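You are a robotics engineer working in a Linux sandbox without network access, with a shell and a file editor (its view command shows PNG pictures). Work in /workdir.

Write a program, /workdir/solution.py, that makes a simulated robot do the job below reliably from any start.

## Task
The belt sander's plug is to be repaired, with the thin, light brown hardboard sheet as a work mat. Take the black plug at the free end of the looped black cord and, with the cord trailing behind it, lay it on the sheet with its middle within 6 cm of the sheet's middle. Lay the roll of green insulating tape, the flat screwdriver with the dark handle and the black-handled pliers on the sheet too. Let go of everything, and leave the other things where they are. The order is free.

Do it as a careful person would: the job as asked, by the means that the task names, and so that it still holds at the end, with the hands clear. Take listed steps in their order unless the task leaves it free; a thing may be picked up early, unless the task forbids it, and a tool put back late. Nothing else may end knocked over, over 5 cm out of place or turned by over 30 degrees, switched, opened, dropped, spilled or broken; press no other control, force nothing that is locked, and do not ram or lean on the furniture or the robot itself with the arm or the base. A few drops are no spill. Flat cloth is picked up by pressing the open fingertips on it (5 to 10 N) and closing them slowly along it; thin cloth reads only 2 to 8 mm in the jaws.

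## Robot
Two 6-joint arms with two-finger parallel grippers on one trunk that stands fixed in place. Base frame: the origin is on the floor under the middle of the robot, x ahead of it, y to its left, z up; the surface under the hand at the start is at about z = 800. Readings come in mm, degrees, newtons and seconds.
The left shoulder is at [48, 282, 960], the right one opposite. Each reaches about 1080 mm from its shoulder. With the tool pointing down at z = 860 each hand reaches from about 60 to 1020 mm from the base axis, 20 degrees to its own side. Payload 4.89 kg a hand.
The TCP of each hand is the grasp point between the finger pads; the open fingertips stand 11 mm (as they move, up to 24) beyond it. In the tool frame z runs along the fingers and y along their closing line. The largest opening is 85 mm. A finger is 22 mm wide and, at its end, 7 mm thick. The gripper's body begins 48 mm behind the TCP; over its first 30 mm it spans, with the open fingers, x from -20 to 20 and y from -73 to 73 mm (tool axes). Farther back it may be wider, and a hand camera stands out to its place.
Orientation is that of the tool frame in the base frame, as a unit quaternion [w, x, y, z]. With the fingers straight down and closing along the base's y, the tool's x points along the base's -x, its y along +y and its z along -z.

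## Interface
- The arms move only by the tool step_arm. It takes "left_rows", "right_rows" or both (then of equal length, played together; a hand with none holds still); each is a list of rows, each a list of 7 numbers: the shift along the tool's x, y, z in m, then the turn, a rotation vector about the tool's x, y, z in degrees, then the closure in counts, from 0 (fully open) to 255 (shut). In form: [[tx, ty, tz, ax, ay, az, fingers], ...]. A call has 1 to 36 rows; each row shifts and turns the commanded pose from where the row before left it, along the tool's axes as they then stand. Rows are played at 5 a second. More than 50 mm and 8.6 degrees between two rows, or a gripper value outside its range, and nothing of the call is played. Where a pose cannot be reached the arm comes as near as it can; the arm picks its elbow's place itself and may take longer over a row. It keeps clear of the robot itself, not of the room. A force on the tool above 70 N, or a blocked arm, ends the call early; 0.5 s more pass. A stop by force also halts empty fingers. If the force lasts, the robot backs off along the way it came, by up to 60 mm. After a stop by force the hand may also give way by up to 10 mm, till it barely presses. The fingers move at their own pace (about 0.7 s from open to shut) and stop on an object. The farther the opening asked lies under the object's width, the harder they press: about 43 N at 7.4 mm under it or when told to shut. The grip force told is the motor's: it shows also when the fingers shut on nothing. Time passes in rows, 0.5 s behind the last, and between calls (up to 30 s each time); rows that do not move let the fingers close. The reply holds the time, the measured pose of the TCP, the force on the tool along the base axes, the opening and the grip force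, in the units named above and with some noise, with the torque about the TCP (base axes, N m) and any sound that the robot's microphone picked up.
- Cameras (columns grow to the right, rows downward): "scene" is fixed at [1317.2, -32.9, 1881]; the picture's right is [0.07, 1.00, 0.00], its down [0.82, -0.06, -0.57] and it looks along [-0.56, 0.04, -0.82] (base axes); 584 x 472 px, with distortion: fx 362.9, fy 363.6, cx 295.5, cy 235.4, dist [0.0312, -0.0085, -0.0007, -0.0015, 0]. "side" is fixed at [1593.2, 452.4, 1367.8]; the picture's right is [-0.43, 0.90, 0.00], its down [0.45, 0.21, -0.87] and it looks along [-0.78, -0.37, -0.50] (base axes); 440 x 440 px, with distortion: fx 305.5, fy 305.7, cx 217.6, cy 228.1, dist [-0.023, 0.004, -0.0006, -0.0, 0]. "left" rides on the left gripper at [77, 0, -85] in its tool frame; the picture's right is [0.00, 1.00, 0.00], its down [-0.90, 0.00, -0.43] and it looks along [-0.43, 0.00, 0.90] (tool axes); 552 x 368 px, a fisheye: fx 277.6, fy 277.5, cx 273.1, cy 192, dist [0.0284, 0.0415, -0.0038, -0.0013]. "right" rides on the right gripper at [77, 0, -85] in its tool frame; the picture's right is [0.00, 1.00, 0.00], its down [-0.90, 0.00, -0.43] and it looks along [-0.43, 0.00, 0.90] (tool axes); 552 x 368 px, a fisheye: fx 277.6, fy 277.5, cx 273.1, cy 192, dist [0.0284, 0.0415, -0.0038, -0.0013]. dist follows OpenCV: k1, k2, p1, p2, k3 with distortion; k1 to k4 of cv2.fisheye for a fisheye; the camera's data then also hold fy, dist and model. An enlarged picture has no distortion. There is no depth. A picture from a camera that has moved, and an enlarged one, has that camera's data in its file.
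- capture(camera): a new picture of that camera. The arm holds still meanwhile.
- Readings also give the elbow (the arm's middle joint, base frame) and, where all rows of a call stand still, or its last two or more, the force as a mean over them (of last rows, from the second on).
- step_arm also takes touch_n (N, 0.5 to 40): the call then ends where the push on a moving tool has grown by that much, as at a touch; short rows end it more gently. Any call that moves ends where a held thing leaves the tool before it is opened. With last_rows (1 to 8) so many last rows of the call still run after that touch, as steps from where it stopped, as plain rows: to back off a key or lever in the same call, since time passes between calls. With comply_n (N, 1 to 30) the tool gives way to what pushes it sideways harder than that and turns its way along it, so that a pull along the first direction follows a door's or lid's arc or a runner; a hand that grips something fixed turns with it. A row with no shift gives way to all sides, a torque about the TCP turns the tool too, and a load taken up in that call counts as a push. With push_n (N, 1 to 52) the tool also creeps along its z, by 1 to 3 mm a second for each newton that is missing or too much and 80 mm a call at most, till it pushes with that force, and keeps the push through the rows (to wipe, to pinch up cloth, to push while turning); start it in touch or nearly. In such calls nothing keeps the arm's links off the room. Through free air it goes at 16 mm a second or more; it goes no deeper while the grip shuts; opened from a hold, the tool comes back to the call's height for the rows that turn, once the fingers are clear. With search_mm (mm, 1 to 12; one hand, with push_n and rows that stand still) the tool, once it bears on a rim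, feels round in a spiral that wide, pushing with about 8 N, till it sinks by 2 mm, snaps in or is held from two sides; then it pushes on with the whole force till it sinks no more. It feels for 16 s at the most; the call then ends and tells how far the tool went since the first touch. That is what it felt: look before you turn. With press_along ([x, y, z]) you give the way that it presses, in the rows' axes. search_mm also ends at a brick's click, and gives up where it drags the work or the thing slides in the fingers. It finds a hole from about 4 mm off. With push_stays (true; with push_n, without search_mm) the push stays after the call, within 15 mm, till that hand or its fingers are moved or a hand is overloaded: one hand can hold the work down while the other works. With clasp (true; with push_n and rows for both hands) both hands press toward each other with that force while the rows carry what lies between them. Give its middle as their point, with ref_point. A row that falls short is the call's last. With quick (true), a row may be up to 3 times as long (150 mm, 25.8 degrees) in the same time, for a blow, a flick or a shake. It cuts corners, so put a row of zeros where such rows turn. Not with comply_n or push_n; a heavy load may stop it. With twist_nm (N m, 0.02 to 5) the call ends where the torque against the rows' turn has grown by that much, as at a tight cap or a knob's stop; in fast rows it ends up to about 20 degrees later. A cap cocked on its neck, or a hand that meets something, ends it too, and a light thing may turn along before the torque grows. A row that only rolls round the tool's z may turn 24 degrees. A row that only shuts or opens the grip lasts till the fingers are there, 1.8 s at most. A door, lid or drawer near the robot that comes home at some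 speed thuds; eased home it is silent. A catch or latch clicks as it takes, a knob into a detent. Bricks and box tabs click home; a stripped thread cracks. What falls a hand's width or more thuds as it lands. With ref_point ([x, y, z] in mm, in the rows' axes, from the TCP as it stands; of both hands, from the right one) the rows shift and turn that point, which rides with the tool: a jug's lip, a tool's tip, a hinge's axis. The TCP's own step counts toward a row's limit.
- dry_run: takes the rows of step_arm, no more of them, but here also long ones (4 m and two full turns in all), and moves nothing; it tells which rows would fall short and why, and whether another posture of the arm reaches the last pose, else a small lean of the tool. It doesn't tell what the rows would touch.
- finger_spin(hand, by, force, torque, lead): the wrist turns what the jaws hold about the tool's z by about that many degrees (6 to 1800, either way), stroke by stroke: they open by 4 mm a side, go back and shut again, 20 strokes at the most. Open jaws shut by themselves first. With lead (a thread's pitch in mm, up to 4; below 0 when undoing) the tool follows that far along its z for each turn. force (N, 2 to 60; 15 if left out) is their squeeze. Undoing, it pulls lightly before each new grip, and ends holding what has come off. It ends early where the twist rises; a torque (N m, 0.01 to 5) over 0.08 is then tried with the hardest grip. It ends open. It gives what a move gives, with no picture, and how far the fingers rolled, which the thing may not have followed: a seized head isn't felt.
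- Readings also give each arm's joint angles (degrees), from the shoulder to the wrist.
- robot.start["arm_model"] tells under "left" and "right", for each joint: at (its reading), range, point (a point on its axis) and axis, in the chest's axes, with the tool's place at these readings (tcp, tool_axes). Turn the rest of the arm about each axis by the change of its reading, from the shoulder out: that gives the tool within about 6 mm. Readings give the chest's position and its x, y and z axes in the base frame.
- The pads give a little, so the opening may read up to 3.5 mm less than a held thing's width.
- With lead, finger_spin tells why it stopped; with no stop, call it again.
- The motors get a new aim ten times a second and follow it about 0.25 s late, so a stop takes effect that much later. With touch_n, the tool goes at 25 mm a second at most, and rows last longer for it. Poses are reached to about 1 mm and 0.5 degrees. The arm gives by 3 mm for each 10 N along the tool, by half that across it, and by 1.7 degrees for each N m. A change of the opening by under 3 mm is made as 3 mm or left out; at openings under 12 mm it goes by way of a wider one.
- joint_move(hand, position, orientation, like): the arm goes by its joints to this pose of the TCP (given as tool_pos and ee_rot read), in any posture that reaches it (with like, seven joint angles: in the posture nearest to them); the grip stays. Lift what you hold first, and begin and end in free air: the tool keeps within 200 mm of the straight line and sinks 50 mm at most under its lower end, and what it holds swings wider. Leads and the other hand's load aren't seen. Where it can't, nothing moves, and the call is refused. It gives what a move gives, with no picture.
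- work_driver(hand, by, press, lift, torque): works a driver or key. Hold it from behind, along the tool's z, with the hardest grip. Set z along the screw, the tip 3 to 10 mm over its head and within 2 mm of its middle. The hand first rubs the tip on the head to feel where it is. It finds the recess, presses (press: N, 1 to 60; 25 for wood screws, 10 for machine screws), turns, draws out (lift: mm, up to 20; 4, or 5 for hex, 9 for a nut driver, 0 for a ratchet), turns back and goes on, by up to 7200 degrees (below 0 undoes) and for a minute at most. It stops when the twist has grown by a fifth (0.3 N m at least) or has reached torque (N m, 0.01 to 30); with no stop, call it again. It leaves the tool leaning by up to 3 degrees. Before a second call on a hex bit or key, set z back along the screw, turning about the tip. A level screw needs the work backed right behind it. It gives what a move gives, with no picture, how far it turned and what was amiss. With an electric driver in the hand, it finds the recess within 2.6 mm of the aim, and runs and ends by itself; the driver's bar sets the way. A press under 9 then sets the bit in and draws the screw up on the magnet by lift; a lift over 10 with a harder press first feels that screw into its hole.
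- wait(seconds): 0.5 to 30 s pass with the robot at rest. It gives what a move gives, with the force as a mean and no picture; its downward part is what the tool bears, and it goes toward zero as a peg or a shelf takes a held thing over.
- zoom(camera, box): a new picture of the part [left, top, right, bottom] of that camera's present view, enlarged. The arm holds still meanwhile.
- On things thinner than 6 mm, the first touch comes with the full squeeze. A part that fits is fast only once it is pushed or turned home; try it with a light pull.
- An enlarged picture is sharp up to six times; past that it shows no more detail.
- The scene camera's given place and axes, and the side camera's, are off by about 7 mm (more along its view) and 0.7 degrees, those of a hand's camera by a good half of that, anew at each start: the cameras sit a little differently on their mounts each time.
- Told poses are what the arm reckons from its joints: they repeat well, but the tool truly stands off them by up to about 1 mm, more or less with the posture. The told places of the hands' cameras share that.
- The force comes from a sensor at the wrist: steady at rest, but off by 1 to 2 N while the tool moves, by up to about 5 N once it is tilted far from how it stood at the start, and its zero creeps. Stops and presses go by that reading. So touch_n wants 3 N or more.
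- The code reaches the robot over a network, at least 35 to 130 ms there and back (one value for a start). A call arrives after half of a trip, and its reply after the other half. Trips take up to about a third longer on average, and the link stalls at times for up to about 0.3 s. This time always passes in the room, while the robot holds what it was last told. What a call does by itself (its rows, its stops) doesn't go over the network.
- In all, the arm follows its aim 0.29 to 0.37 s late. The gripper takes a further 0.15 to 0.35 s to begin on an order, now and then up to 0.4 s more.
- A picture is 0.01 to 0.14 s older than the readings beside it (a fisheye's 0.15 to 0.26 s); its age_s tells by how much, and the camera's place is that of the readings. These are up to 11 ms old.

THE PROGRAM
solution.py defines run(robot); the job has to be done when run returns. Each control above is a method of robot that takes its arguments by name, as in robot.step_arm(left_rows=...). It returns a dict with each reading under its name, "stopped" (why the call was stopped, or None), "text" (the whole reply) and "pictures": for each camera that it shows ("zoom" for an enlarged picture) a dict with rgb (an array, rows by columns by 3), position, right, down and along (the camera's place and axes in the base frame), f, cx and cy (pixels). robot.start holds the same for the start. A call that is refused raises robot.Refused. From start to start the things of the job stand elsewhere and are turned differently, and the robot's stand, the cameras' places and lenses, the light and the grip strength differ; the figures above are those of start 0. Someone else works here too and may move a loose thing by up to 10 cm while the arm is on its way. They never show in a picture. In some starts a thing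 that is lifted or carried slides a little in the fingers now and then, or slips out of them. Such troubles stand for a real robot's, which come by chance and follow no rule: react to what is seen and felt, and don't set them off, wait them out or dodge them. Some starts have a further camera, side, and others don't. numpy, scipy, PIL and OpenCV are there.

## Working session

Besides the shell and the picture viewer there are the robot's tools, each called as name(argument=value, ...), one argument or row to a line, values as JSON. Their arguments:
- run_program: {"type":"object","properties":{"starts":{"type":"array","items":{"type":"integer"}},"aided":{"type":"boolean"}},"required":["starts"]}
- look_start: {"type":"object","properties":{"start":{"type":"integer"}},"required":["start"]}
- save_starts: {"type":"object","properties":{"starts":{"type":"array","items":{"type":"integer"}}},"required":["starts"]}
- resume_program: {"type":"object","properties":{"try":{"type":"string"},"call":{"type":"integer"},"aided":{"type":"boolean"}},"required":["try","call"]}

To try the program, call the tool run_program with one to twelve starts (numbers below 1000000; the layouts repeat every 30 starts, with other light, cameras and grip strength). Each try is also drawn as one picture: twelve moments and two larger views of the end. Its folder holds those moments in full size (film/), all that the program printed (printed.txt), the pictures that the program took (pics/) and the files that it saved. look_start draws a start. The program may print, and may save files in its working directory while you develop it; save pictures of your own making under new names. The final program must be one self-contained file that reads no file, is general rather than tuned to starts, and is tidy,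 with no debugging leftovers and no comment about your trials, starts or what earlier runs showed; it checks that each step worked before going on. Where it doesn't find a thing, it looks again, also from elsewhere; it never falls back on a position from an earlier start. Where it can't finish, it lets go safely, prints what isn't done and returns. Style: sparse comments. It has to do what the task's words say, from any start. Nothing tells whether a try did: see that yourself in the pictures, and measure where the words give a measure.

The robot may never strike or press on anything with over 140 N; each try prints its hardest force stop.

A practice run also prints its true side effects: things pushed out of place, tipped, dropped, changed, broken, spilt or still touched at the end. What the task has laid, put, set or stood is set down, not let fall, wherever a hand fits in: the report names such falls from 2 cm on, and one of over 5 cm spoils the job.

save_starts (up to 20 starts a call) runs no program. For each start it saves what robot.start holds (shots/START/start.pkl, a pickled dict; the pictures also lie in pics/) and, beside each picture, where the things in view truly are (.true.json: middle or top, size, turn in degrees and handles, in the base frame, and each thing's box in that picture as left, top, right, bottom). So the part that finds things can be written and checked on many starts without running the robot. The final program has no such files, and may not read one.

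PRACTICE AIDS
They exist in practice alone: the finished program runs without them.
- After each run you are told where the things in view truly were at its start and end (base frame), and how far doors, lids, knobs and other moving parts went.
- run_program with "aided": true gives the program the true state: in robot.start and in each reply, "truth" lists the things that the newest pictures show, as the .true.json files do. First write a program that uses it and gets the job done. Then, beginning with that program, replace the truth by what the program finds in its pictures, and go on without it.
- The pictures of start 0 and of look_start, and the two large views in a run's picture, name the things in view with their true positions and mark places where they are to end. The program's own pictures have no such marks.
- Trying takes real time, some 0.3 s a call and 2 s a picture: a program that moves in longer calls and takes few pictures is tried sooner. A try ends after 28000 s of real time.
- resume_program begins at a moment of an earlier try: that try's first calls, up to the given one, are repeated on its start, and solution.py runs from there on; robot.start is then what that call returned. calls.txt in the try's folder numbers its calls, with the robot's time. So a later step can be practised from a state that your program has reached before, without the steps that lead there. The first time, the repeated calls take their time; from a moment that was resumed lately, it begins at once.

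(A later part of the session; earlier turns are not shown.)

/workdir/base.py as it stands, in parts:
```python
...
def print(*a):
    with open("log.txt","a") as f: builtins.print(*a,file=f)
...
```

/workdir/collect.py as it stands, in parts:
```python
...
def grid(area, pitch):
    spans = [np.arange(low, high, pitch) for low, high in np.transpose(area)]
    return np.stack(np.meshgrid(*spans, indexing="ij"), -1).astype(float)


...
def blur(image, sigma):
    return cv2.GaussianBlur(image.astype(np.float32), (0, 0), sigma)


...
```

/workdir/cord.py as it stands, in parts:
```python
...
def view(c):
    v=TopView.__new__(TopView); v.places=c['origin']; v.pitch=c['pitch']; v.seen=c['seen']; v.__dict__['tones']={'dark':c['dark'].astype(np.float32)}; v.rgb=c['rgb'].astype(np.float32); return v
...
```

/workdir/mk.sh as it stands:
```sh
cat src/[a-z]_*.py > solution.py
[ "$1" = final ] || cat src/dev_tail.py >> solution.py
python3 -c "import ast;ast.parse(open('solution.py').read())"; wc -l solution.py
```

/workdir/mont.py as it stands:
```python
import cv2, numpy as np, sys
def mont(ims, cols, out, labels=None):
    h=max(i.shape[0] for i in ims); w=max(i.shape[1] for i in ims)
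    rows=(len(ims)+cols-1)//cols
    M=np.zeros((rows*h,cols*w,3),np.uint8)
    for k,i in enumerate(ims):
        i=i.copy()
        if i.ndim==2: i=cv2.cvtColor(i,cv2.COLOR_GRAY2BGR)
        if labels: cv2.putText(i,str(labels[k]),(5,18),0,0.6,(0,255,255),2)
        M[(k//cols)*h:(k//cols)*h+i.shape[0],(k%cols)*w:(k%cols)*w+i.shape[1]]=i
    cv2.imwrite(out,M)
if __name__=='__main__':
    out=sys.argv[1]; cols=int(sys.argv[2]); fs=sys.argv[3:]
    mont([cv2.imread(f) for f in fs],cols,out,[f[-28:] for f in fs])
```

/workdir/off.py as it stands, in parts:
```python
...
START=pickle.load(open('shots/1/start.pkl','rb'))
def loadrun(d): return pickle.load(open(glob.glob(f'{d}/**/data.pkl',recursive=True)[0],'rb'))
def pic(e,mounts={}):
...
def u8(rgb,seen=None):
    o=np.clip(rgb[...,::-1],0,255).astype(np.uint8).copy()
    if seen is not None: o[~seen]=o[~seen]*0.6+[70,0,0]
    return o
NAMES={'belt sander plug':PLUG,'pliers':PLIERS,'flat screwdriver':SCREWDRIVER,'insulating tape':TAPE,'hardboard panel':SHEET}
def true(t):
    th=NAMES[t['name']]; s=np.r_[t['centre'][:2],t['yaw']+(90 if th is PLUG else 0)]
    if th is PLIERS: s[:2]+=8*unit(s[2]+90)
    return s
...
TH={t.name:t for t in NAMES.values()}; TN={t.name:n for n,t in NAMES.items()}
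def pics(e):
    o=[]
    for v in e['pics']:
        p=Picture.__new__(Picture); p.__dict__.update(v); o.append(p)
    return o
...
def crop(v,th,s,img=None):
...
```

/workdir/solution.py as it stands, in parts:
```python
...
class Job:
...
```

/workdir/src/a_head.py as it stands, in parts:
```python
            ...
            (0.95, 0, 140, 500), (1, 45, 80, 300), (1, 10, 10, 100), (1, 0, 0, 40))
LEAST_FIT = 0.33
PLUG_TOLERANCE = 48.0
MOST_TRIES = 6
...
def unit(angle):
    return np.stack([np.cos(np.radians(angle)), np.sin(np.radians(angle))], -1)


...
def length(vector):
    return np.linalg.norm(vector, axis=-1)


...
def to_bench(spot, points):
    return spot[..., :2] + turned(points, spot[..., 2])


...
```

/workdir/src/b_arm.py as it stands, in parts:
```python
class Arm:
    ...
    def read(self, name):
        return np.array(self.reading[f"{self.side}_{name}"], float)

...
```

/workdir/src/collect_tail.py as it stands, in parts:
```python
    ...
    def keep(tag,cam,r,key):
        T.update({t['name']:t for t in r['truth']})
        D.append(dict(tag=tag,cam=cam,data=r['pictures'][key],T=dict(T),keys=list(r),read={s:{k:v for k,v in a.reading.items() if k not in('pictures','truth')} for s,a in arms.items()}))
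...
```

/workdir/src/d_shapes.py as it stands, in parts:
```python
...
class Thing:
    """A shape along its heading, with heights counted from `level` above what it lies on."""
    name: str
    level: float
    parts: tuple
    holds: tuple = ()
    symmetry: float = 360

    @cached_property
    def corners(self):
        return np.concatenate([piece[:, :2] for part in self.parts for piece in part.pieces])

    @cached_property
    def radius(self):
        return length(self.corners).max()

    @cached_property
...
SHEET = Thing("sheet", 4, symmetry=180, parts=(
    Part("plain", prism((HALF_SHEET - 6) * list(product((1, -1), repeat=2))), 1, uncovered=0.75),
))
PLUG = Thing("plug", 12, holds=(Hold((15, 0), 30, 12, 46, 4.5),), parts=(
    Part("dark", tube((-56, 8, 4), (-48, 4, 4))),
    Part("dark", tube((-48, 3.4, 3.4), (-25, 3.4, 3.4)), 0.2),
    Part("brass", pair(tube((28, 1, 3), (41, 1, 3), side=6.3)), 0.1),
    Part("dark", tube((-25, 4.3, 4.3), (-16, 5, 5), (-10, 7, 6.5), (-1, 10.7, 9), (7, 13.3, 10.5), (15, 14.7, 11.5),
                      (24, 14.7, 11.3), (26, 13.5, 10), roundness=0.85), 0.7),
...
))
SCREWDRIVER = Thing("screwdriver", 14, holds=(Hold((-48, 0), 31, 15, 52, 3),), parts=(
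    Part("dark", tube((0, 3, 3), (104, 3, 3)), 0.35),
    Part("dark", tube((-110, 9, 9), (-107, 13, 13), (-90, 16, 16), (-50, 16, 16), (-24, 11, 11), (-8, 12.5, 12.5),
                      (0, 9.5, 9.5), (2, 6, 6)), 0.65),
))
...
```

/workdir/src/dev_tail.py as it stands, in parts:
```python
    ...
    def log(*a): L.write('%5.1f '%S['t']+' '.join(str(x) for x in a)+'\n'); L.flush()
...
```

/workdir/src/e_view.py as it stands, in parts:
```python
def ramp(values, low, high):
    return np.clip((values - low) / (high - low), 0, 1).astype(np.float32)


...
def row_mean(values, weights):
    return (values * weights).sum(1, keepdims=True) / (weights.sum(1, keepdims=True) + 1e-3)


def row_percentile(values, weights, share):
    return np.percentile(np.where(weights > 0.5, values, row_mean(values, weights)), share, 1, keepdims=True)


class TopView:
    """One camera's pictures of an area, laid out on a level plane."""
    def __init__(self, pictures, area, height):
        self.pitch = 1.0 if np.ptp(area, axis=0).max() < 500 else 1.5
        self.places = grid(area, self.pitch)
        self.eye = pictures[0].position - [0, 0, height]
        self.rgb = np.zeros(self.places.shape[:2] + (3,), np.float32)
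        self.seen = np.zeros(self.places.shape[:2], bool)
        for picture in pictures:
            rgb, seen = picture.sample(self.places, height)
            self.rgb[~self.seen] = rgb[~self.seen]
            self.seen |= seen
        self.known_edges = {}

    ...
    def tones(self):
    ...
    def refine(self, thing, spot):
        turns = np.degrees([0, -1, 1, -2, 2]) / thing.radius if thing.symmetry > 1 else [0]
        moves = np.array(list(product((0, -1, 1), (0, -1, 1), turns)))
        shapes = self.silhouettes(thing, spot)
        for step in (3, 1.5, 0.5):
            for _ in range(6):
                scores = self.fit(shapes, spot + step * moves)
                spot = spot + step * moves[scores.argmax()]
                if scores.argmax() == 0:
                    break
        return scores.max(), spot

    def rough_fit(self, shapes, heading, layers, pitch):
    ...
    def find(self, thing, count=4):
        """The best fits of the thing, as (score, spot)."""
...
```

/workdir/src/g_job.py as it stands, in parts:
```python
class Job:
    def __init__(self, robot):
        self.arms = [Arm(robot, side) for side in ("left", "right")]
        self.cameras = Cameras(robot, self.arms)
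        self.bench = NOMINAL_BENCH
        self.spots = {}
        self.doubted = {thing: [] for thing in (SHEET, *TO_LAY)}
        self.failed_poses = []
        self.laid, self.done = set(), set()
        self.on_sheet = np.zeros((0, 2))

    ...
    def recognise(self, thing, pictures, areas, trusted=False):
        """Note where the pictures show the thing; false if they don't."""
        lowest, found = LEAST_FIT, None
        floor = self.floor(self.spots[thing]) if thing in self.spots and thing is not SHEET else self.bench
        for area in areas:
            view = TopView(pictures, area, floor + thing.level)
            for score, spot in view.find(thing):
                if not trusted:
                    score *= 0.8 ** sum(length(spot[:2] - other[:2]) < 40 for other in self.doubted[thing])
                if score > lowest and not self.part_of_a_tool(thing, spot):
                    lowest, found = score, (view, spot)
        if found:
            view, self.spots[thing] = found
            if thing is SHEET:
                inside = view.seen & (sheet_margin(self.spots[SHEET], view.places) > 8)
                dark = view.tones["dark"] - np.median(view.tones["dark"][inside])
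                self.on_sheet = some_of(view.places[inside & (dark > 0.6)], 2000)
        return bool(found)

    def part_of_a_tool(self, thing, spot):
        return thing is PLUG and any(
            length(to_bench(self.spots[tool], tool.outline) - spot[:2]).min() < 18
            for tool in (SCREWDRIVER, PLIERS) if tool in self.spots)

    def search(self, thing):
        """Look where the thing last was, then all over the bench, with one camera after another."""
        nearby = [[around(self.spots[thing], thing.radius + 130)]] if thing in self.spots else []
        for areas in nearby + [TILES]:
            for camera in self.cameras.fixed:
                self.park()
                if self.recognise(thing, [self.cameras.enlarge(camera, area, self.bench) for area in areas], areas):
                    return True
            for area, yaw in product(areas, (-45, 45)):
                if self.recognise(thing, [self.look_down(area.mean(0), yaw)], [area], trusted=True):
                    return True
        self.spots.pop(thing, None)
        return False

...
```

View /workdir/my/a.png

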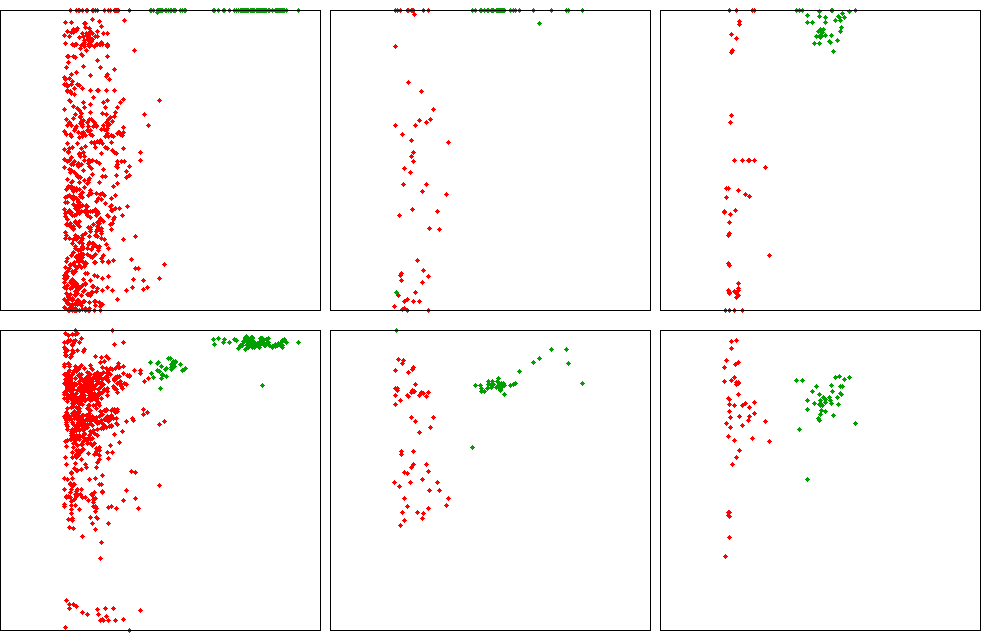

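```bash
cd /workdir && cat > t.py <<'E'
exec(open('cord.py').read())
ims=[];lab=[]
def show(r):
    ok,k,s,co,n,ri,c,p=r; v=view(c); G=to_bench(p,grid([[-150,-65],[60,65]],1.1))
    ims.append(u8(v.read(v.rgb*1.4,G),v.read(v.seen,G)>0.5)); lab.append('%s%.2f %d'%(k[0],s*co,length(p[:2]-c['true'][:2])))
for k,n in (('fixed',12),('high',6),('low',6)):
    for r in sorted([r for r in R if not r[0] and r[1]==k],key=lambda r:-r[2]*r[3])[:n]: show(r)
for r in sorted([r for r in R if r[0]],key=lambda r:r[2]*r[3])[:12]: show(r)
mont(ims,12,'my/a.png',lab)
E
python3 t.py
```

```text
1005 210
```

View /workdir/my/a.png

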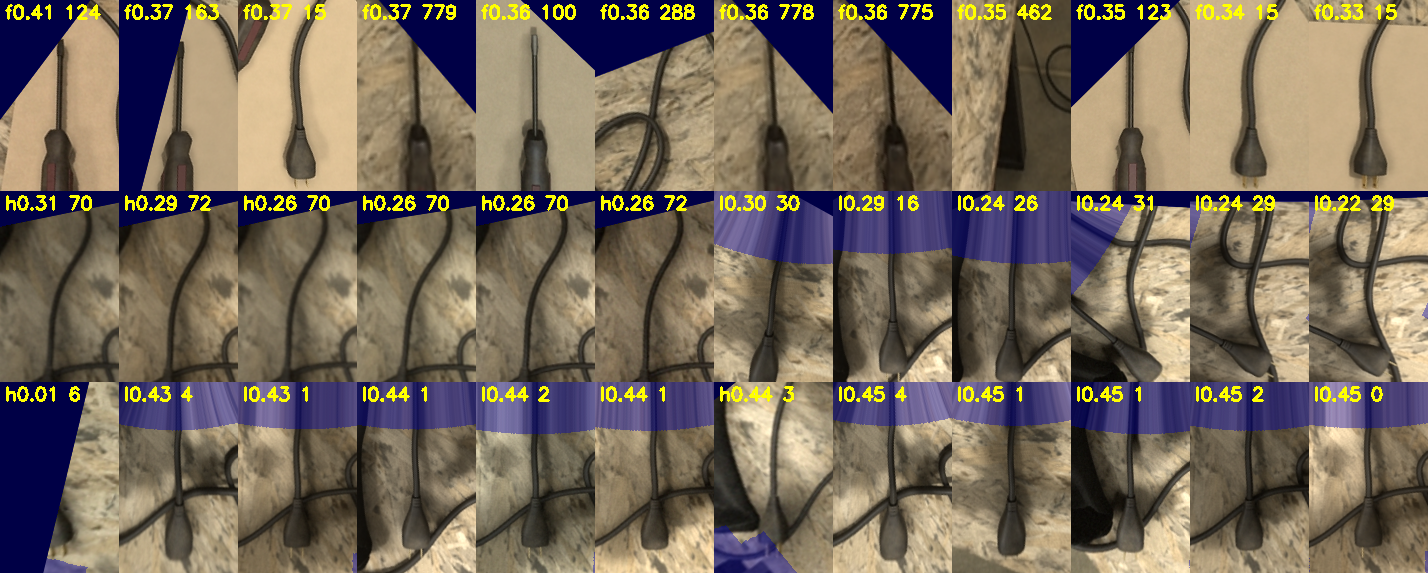

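```bash
cd /workdir && python3 - <<'E'
p='src/e_view.py'; s=open(p).read()
s=s.replace("""        return scores.max(), spot
""","""        return scores.max() * (max(self.cord_share(spot), 0.7) if thing is PLUG else 1), spot

    def cord_share(self, spot):
        \"\"\"For what share of its way the best curve from the plug's tail runs along something thin and dark.\"\"\"
        dark = blur(self.tones["dark"], 1 / self.pitch)
        heads, hits, looks = np.array([[*to_bench(spot, [-28, 0]), spot[2] + 180]]), np.zeros(1), np.zeros(1)
        bends = np.outer([0, -5, 5, -11, 11], [0, 0, 1])
        for _ in range(26):
            heads = (heads[:, None] + bends).reshape(-1, 3)
            heads[:, :2] += 5 * unit(heads[:, 2])
            across = to_bench(heads[:, None], [[0, -8], [0, 0], [0, 8]])
            left, middle, right = self.read(dark, across).T
            seen = self.read(self.seen, across).min(1)
            hits = hits.repeat(len(bends)) + seen * ramp(middle - np.maximum(left, right), 0.2, 0.5)
            looks = looks.repeat(len(bends)) + seen
            best = np.argsort(-hits - 0.01 * middle)[:100]
            heads, hits, looks = heads[best], hits[best], looks[best]
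        return hits[0] / max(looks[0], 8)
""")
open(p,'w').write(s)
E
grep -h "SEE screwdriver scene 6" runs/01[2-5]*/log.txt | awk '{print $8}' | tr '\n' ' '; echo; grep "SEE screwdriver scene 6" runs/01[2-5]*/log.txt | grep -E "0\.[0-5]./|/0\.(4|5|3[5-9])" | cut -d/ -f2 | tr '\n' ' ' > my/l.txt; cat > t.py <<'E'
exec(open('off.py').read())
ims=[];lab=[]
for d in open('my/l.txt').read().split()[:9]:
    e=[e for e in loadrun('runs/'+d) if e['thing']=='screwdriver'][0] if os.path.exists('runs/'+d+'/data.pkl') else None
    if not e: continue
    f=[]
    for a in e['areas']:
        v=TopView(pics(e),a,e['bench']+14); f+=[(s,p,v) for s,p in v.find(SCREWDRIVER)]
    f.sort(key=lambda x:-x[0]); keep=[]
    for x in f:
        if all(length(x[1][:2]-k[1][:2])>100 for k in keep): keep.append(x)
    for s,p,v in keep[:2]:
        ims.append(crop(v,SCREWDRIVER,p)); lab.append('     %s %d %d'%(d[9:],*p[:2]))
mont(ims,6,'my/a.png',lab)
E
python3 t.py
```

```text
0.65/0.34 0.65/0.28 0.76/0.24 0.80/0.36 0.78/0.30 0.75/0.26 0.76/0.26 0.46/0.32 0.49/0.48 0.63/0.37 0.92/0.40 0.76/0.23 0.47/0.29 0.71/0.29 0.84/0.42 0.59/0.40 0.48/0.24 0.57/0.42 0.89/0.33 0.67/0.24 0.87/0.32 0.77/0.40 0.59/0.35 0.72/0.49 0.78/0.29 0.67/0.31 0.74/0.36 0.51/0.36 0.63/0.50 0.76/0.29 0.47/0.29 0.67/0.21 0.77/0.39 0.49/0.42 
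```

View /workdir/my/a.png

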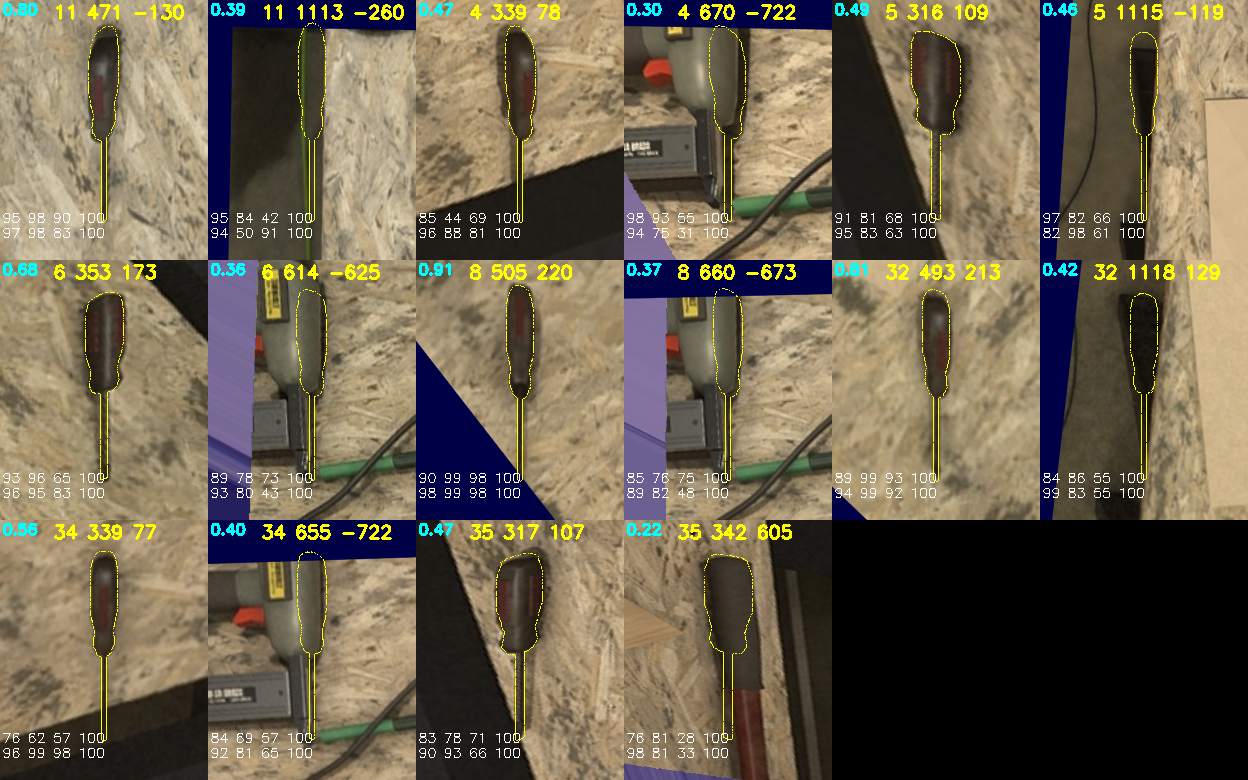

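```bash
cd /workdir && python3 - <<'E'
p='src/e_view.py'; s=open(p).read()
s=s.replace("""        return scores.max() * (max(self.cord_share(spot), 0.7) if thing is PLUG else 1), spot
""","""        setting = {PLUG: self.cord_share, SCREWDRIVER: self.bare_share}.get(thing)
        return scores.max() * (max(setting(spot), 0.7) if setting else 1), spot

    def bare_share(self, spot):
        \"\"\"How much of what flanks the screwdriver's handle is light wood.\"\"\"
        flanks = to_bench(spot, np.array([list(product(range(-100, -9, 10), (-55, -45, -35, 35, 45, 55)))]))
        return row_mean(ramp(self.read(self.tones["dark"], flanks), 1.0, 0.7), self.read(self.seen, flanks)).item()
""")
open(p,'w').write(s)
p='src/d_shapes.py'; s=open(p).read()
s=s.replace("    symmetry: float = 360\n","    symmetry: float = 360\n    least_fit: float = 0.38\n")
s=s.replace('PLUG = Thing("plug", 12, holds','PLUG = Thing("plug", 12, least_fit=0.33, holds')
open(p,'w').write(s)
p='src/a_head.py'; s=open(p).read(); s=s.replace("LEAST_FIT = 0.33\n",""); open(p,'w').write(s)
p='src/g_job.py'; s=open(p).read(); s=s.replace("LEAST_FIT","thing.least_fit").replace("0.8 ** sum","0.7 ** sum"); open(p,'w').write(s)
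E
cat > ev2.py <<'E'
exec(open('off.py').read())
from multiprocessing import Pool
import collections
things=sys.argv[1].split(',')
def one(d):
    out=[]
    if not os.path.exists(d+'/data.pkl'): return out
    for e in loadrun(d):
        if e['thing'] not in things: continue
        th=TH[e['thing']]; t=e['T'][TN[th.name]]; s=true(t); z=e['bench']+th.level+(4 if th is not SHEET and t['centre'][2]-{'plug':812,'pliers':808,'tape':809,'screwdriver':813}[th.name]>2 else 0)
        f=[x for a in e['areas'] for x in TopView(pics(e),a,z).find(th)]
        p=e['pics'][0]; k='survey' if len(e['areas'])>1 else 'near' if p['camera'][0]=='s' else 'high' if p['position'][2]>1040 else 'low'
        inside=any(((s[:2]>a[0]+50)&(s[:2]<a[1]-50)).all() for a in e['areas'])
        tools=[true(e['T'][n]) for n in('flat screwdriver',)] if th is PLUG else []
        g=max([x[0] for x in f if length(x[1][:2]-s[:2])<20]+[0]); b=max([(x[0],x[1][:2].round().tolist()) for x in f if length(x[1][:2]-s[:2])>th.radius*0.7 and all(length(x[1][:2]-u[:2])>60 for u in tools)]+[(0,[])])
        out.append((th.name,k,g if inside else 9,b,d[5:]))
    return out
st=collections.defaultdict(list)
for r in sum(Pool(2).map(one,sys.argv[2:],1),[]): st[r[:2]].append(r)
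for k,v in sorted(st.items()):
    print(k,len(v),'true',['%.2f %s'%(r[2],r[4]) for r in sorted(v,key=lambda r:r[2])[:4]],'\n   false',['%.2f %s %s'%(*r[3],r[4]) for r in sorted(v,key=lambda r:-r[3][0])[:3]])
E
time python3 ev2.py screwdriver runs/01[2-5]_*
```

```text
('screwdriver', 'high') 27 true ['0.54 012_start0', '0.55 013_start5', '0.55 013_start4', '0.59 015_start14'] 
   false ['0.29 [254.0, -111.0] 015_start18', '0.23 [205.0, 32.0] 013_start6', '0.21 [252.0, -271.0] 015_start13']
('screwdriver', 'low') 28 true ['0.47 013_start9', '0.49 013_start5', '0.51 013_start9', '0.54 015_start13'] 
   false ['0.23 [243.0, -31.0] 015_start18', '0.22 [263.0, -33.0] 013_start4', '0.21 [266.0, -85.0] 013_start11']
('screwdriver', 'near') 23 true ['0.61 012_start17', '0.70 013_start8', '0.78 015_start47', '0.79 013_start5'] 
   false ['0.38 [1115.0, -119.0] 013_start5', '0.28 [1058.0, -278.0] 015_start30', '0.25 [1067.0, -70.0] 015_start7']
('screwdriver', 'survey') 30 true ['0.42 015_start30', '0.42 013_start5', '0.44 014_start35', '0.46 013_start4'] 
   false ['0.39 [673.0, -729.0] 015_start47', '0.38 [598.0, -622.0] 014_start36', '0.37 [1115.0, -119.0] 013_start5']
real	1m51.624s
user	3m33.142s
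sys	0m7.236s
```

```bash
cd /workdir && cat > t.py <<'E'
exec(open('off.py').read())
from multiprocessing import Pool
TopView.bare_share=lambda s,p:1
def one(d):
    out=[]
    if not os.path.exists(d+'/data.pkl'): return out
    for e in loadrun(d):
        if e['thing']!='screwdriver': continue
        s=true(e['T']['flat screwdriver']); p=e['pics'][0]; k=0 if p['camera'][0]=='s' else 1 if p['position'][2]>1040 else 2
        for a in e['areas']:
            v=TopView(pics(e),a,e['bench']+15); f=v.find(SCREWDRIVER)
            for sc,sp in f:
                dd=length(sp[:2]-s[:2])
                if sc<0.22 or 12<dd<80: continue
                fl=to_bench(sp,np.array([list(product(range(-100,-9,10),sg*np.array([32,40,48]))) for sg in(1,-1)]))
                out.append((dd<=12,k,sc,row_percentile(v.read(v.tones['dark'],fl),v.read(v.seen,fl),30).max()))
    return out
R=sum(Pool(2).map(one,glob.glob('runs/01[2-5]_*'),1),[])
im=np.full((330,1000,3),255,np.uint8)
for ok,k,s,y in R: cv2.circle(im,(k*330+int(s*320),int(310-200*min(y,1.5))),2,(0,160,0) if ok else (0,0,255),-1)
for i in range(3): cv2.rectangle(im,(i*330,10),(i*330+320,310),(0,0,0)); cv2.rectangle(im,(i*330,110),(i*330+320,210),(200,200,200))
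cv2.imwrite('my/a.png',im)
E
python3 t.py
```

```text
(no output)
```

View /workdir/my/a.png

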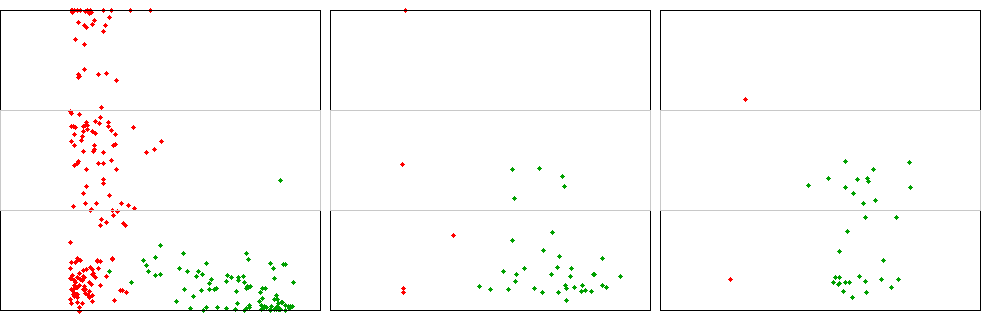

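```bash
cd /workdir && python3 - <<'E'
p='src/e_view.py'; s=open(p).read()
old=s[s.index("        setting = {PLUG"):s.index("    def cord_share")]
new='''        setting = {PLUG: self.cord_share, SCREWDRIVER: self.bare_flanks}.get(thing)
        return scores.max() * (max(setting(spot), 0.7) if setting else 1), spot

    def bare_flanks(self, spot):
        """One where the screwdriver's handle has light wood on both sides, less where a side is dark."""
        flanks = to_bench(spot, np.array([list(product(range(-100, -9, 10), side * np.array([32, 40, 48])))
                                          for side in (1, -1)]))
        darkness = row_percentile(self.read(self.tones["dark"], flanks), self.read(self.seen, flanks), 30)
        return ramp(darkness.max(), 1.8, 0.5)

'''
s=s.replace(old,new); open(p,'w').write(s)
p='src/d_shapes.py'; s=open(p).read()
s=s.replace("least_fit: float = 0.38","least_fit: float = 0.42").replace('Thing("screwdriver", 14, holds','Thing("screwdriver", 14, least_fit=0.34, holds')
open(p,'w').write(s)
p='src/g_job.py'; s=open(p).read()
s=s.replace("        self.spots = {}\n","        self.spots, self.scores = {}, {}\n")
s=s.replace("not self.part_of_a_tool(thing, spot)","not (thing is PLUG and self.tool_fits_better(spot, score))")
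s=s.replace("""            view, self.spots[thing] = found
""","""            view, self.spots[thing] = found
            self.scores[thing] = lowest
""")
old=s[s.index("    def part_of_a_tool"):s.index("    def search(")]
new='''    def tool_fits_better(self, spot, score):
        return any(length(to_bench(self.spots[tool], tool.outline) - spot[:2]).min() < 18
                   for tool in (SCREWDRIVER, PLIERS) if tool in self.spots and self.scores[tool] > score)

'''
s=s.replace(old,new).replace("lowest","best")
open(p,'w').write(s)
E
sh mk.sh; grep -n "best" src/g_job.py; timeout 570 python3 ev2.py screwdriver,plug runs/01[2-5]_*
```

```text
987 solution.py
44:        best, found = thing.least_fit, None
51:                if score > best and not (thing is PLUG and self.tool_fits_better(spot, score)):
52:                    best, found = score, (view, spot)
55:            self.scores[thing] = best
96:            return best_pair(options, *plug_goals(spot, sheet))
100:        return best_pair(options, *tool_goals(thing, spot, sheet, np.concatenate([self.on_sheet[apart], *others])))
('plug', 'high') 55 true ['0.00 014_start35', '0.00 014_start35', '0.00 014_start35', '0.44 014_start38'] 
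   false ['0.31 [880.0, -423.0] 013_start12', '0.29 [880.0, -475.0] 015_start19', '0.26 [880.0, -422.0] 014_start36']
('plug', 'low') 43 true ['0.43 013_start12', '0.43 013_start4', '0.44 013_start9', '0.44 015_start41'] 
   false ['0.25 [690.0, -726.0] 014_start35', '0.23 [687.0, -750.0] 015_start13', '0.22 [839.0, -337.0] 015_start10']
('plug', 'near') 108 true ['0.00 014_start35', '0.00 014_start35', '0.67 012_start17', '0.67 012_start17'] 
   false ['0.32 [501.0, -709.0] 015_start13', '0.31 [499.0, -712.0] 015_start13', '0.31 [501.0, -710.0] 015_start13']
('plug', 'survey') 33 true ['0.00 014_start35', '0.00 014_start35', '0.47 014_start38', '0.47 013_start4'] 
   false ['0.36 [634.0, -413.0] 012_start0', '0.36 [501.0, -710.0] 015_start13', '0.35 [502.0, -708.0] 015_start13']
('screwdriver', 'high') 27 true ['0.55 013_start5', '0.55 013_start4', '0.56 012_start0', '0.57 013_start4'] 
   false ['0.39 [254.0, -111.0] 015_start18', '0.23 [205.0, 32.0] 013_start6', '0.20 [386.0, -117.0] 013_start1']
('screwdriver', 'low') 28 true ['0.47 013_start9', '0.54 015_start14', '0.54 013_start5', '0.54 015_start13'] 
   false ['0.22 [263.0, -33.0] 013_start4', '0.21 [266.0, -85.0] 013_start11', '0.21 [213.0, 230.0] 015_start16']
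('screwdriver', 'near') 23 true ['0.61 012_start17', '0.78 013_start8', '0.78 015_start47', '0.79 013_start5'] 
   false ['0.38 [1115.0, -119.0] 013_start5', '0.25 [1067.0, -70.0] 015_start7', '0.25 [882.0, -11.0] 013_start8']
('screwdriver', 'survey') 30 true ['0.46 013_start4', '0.47 015_start30', '0.48 014_start35', '0.49 015_start7'] 
   false ['0.42 [598.0, -622.0] 014_start36', '0.40 [655.0, -722.0] 014_start34', '0.39 [673.0, -729.0] 015_start47']
```

```bash
cd /workdir && cat > dist.py <<'E'
import glob,re,sys,numpy as np
for f in sorted(glob.glob('runs/%s_*/log.txt'%sys.argv[1])):
    L=open(f).read().split('\n'); out=[]; last=''; pos={}
    for i,l in enumerate(L):
        if ' gap ' in l: last=l
        g=re.search(r'SEE (\w+) .* True \S+ \[(.*?)\]',l)
        if g: pos[g[1]]=np.array([float(x) for x in g[2].split()])
        g=re.search(r'moved (.*) \[(.*)\] (\S+) (\S+)',l)
        if g and 'END' not in l:
            k={'belt sander plug':'plug','flat screwdriver':'screwdriver','insulating tape':'tape','hardboard panel':'sheet'}.get(g[1],g[1]); c=np.array(eval(g[2])); d=(c[:2]-pos[k][:2]).round() if k in pos else None
            gap=float(re.search(r'gap (\S+)',last)[1])
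            if 'left the tool' in last: out.append('slip %s %s d%s z%d tilt %s'%(k,re.search(r'row \d+',last)[0],d,c[2],g[4]))
            elif d is not None and np.hypot(*d)>15 and (gap>84 or (gap>{'plug':40,'pliers':60,'tape':75,'screwdriver':45}.get(k,0) and ' 2  [' not in last and ' 6  [' not in last)): out.append('MOVED %s d%s after: %s'%(k,d,last[:45]))
    if out: print(f[5:-8],' | '.join(out))
E
python3 dist.py '01[235]'
```

```text
012_start0 slip screwdriver row 10 d[ 96. -36.] z813 tilt 5
013_start2 slip tape row 12 d[ 89. -84.] z809 tilt 0
013_start4 slip screwdriver row 12 d[116. -26.] z813 tilt 7
013_start6 slip pliers row 11 d[-14. -97.] z808 tilt 1 | slip pliers row 11 d[ -19. -112.] z808 tilt 1
013_start9 slip plug row 8 d[ 31. -34.] z812 tilt 89 | slip plug row 6 d[1. 4.] z812 tilt 89 | slip screwdriver row 7 d[22.  5.] z813 tilt 5
015_start13 MOVED tape d[-51.  44.] after: 215.4   l 7  [748. 285. 876.] gap 85.2 F [-0.
015_start14 slip tape row 10 d[  24. -103.] z809 tilt 0 | slip screwdriver row 12 d[135. -70.] z813 tilt 5
015_start16 slip pliers row 5 d[3. 0.] z808 tilt 1
015_start18 MOVED tape d[-78.   5.] after: 153.2   l 7  [775. 385. 876.] gap 84.7 F [ 0. | MOVED tape d[-85.   5.] after: 153.2   l 7  [775. 385. 876.] gap 84.7 F [ 0.
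015_start19 slip tape row 10 d[ 26. -88.] z812 tilt 4
015_start30 MOVED tape d[-36. -93.] after: 160.7   l 7  [564. 302. 876.] gap 85.2 F [-0.
```

```bash
cd /workdir && cat > src/fault_tail.py <<'E'

_pick=Job.pick; _plan=Job.plan; _seen=set(); _rec0=Job.recognise
def _key(J): return int(abs(J.arms[0].robot.start['left_tool_pos'][0]*10))
def pick(self,thing,grasp):
    if ('p',thing) not in _seen:
        _seen.add(('p',thing)); r=np.random.default_rng(_key(self)+len(_seen))
        d=r.uniform(15,45)*unit(r.uniform(0,360)); print('FAULT pick',thing.name,d.round())
        grasp.pose=grasp.pose+np.r_[d,0,0,0,0]; grasp.spot=grasp.spot+np.r_[d,0]
    return _pick(self,thing,grasp)
Job.pick=pick
_tr=Job.transfer
def transfer(self,thing):
    if ('s',thing) not in _seen and thing in (PLUG,SCREWDRIVER):
        _seen.add(('s',thing)); r=np.random.default_rng(_key(self)+len(_seen))
        d=r.uniform(70,100)*unit(r.uniform(0,360)); print('FAULT sheet',thing.name,d.round())
        self.spots[SHEET]=self.spots[SHEET]+np.r_[d,0]
    return _tr(self,thing)
Job.transfer=transfer
E
sh mk.sh; cat src/fault_tail.py >> solution.py
```

```text
987 solution.py
```

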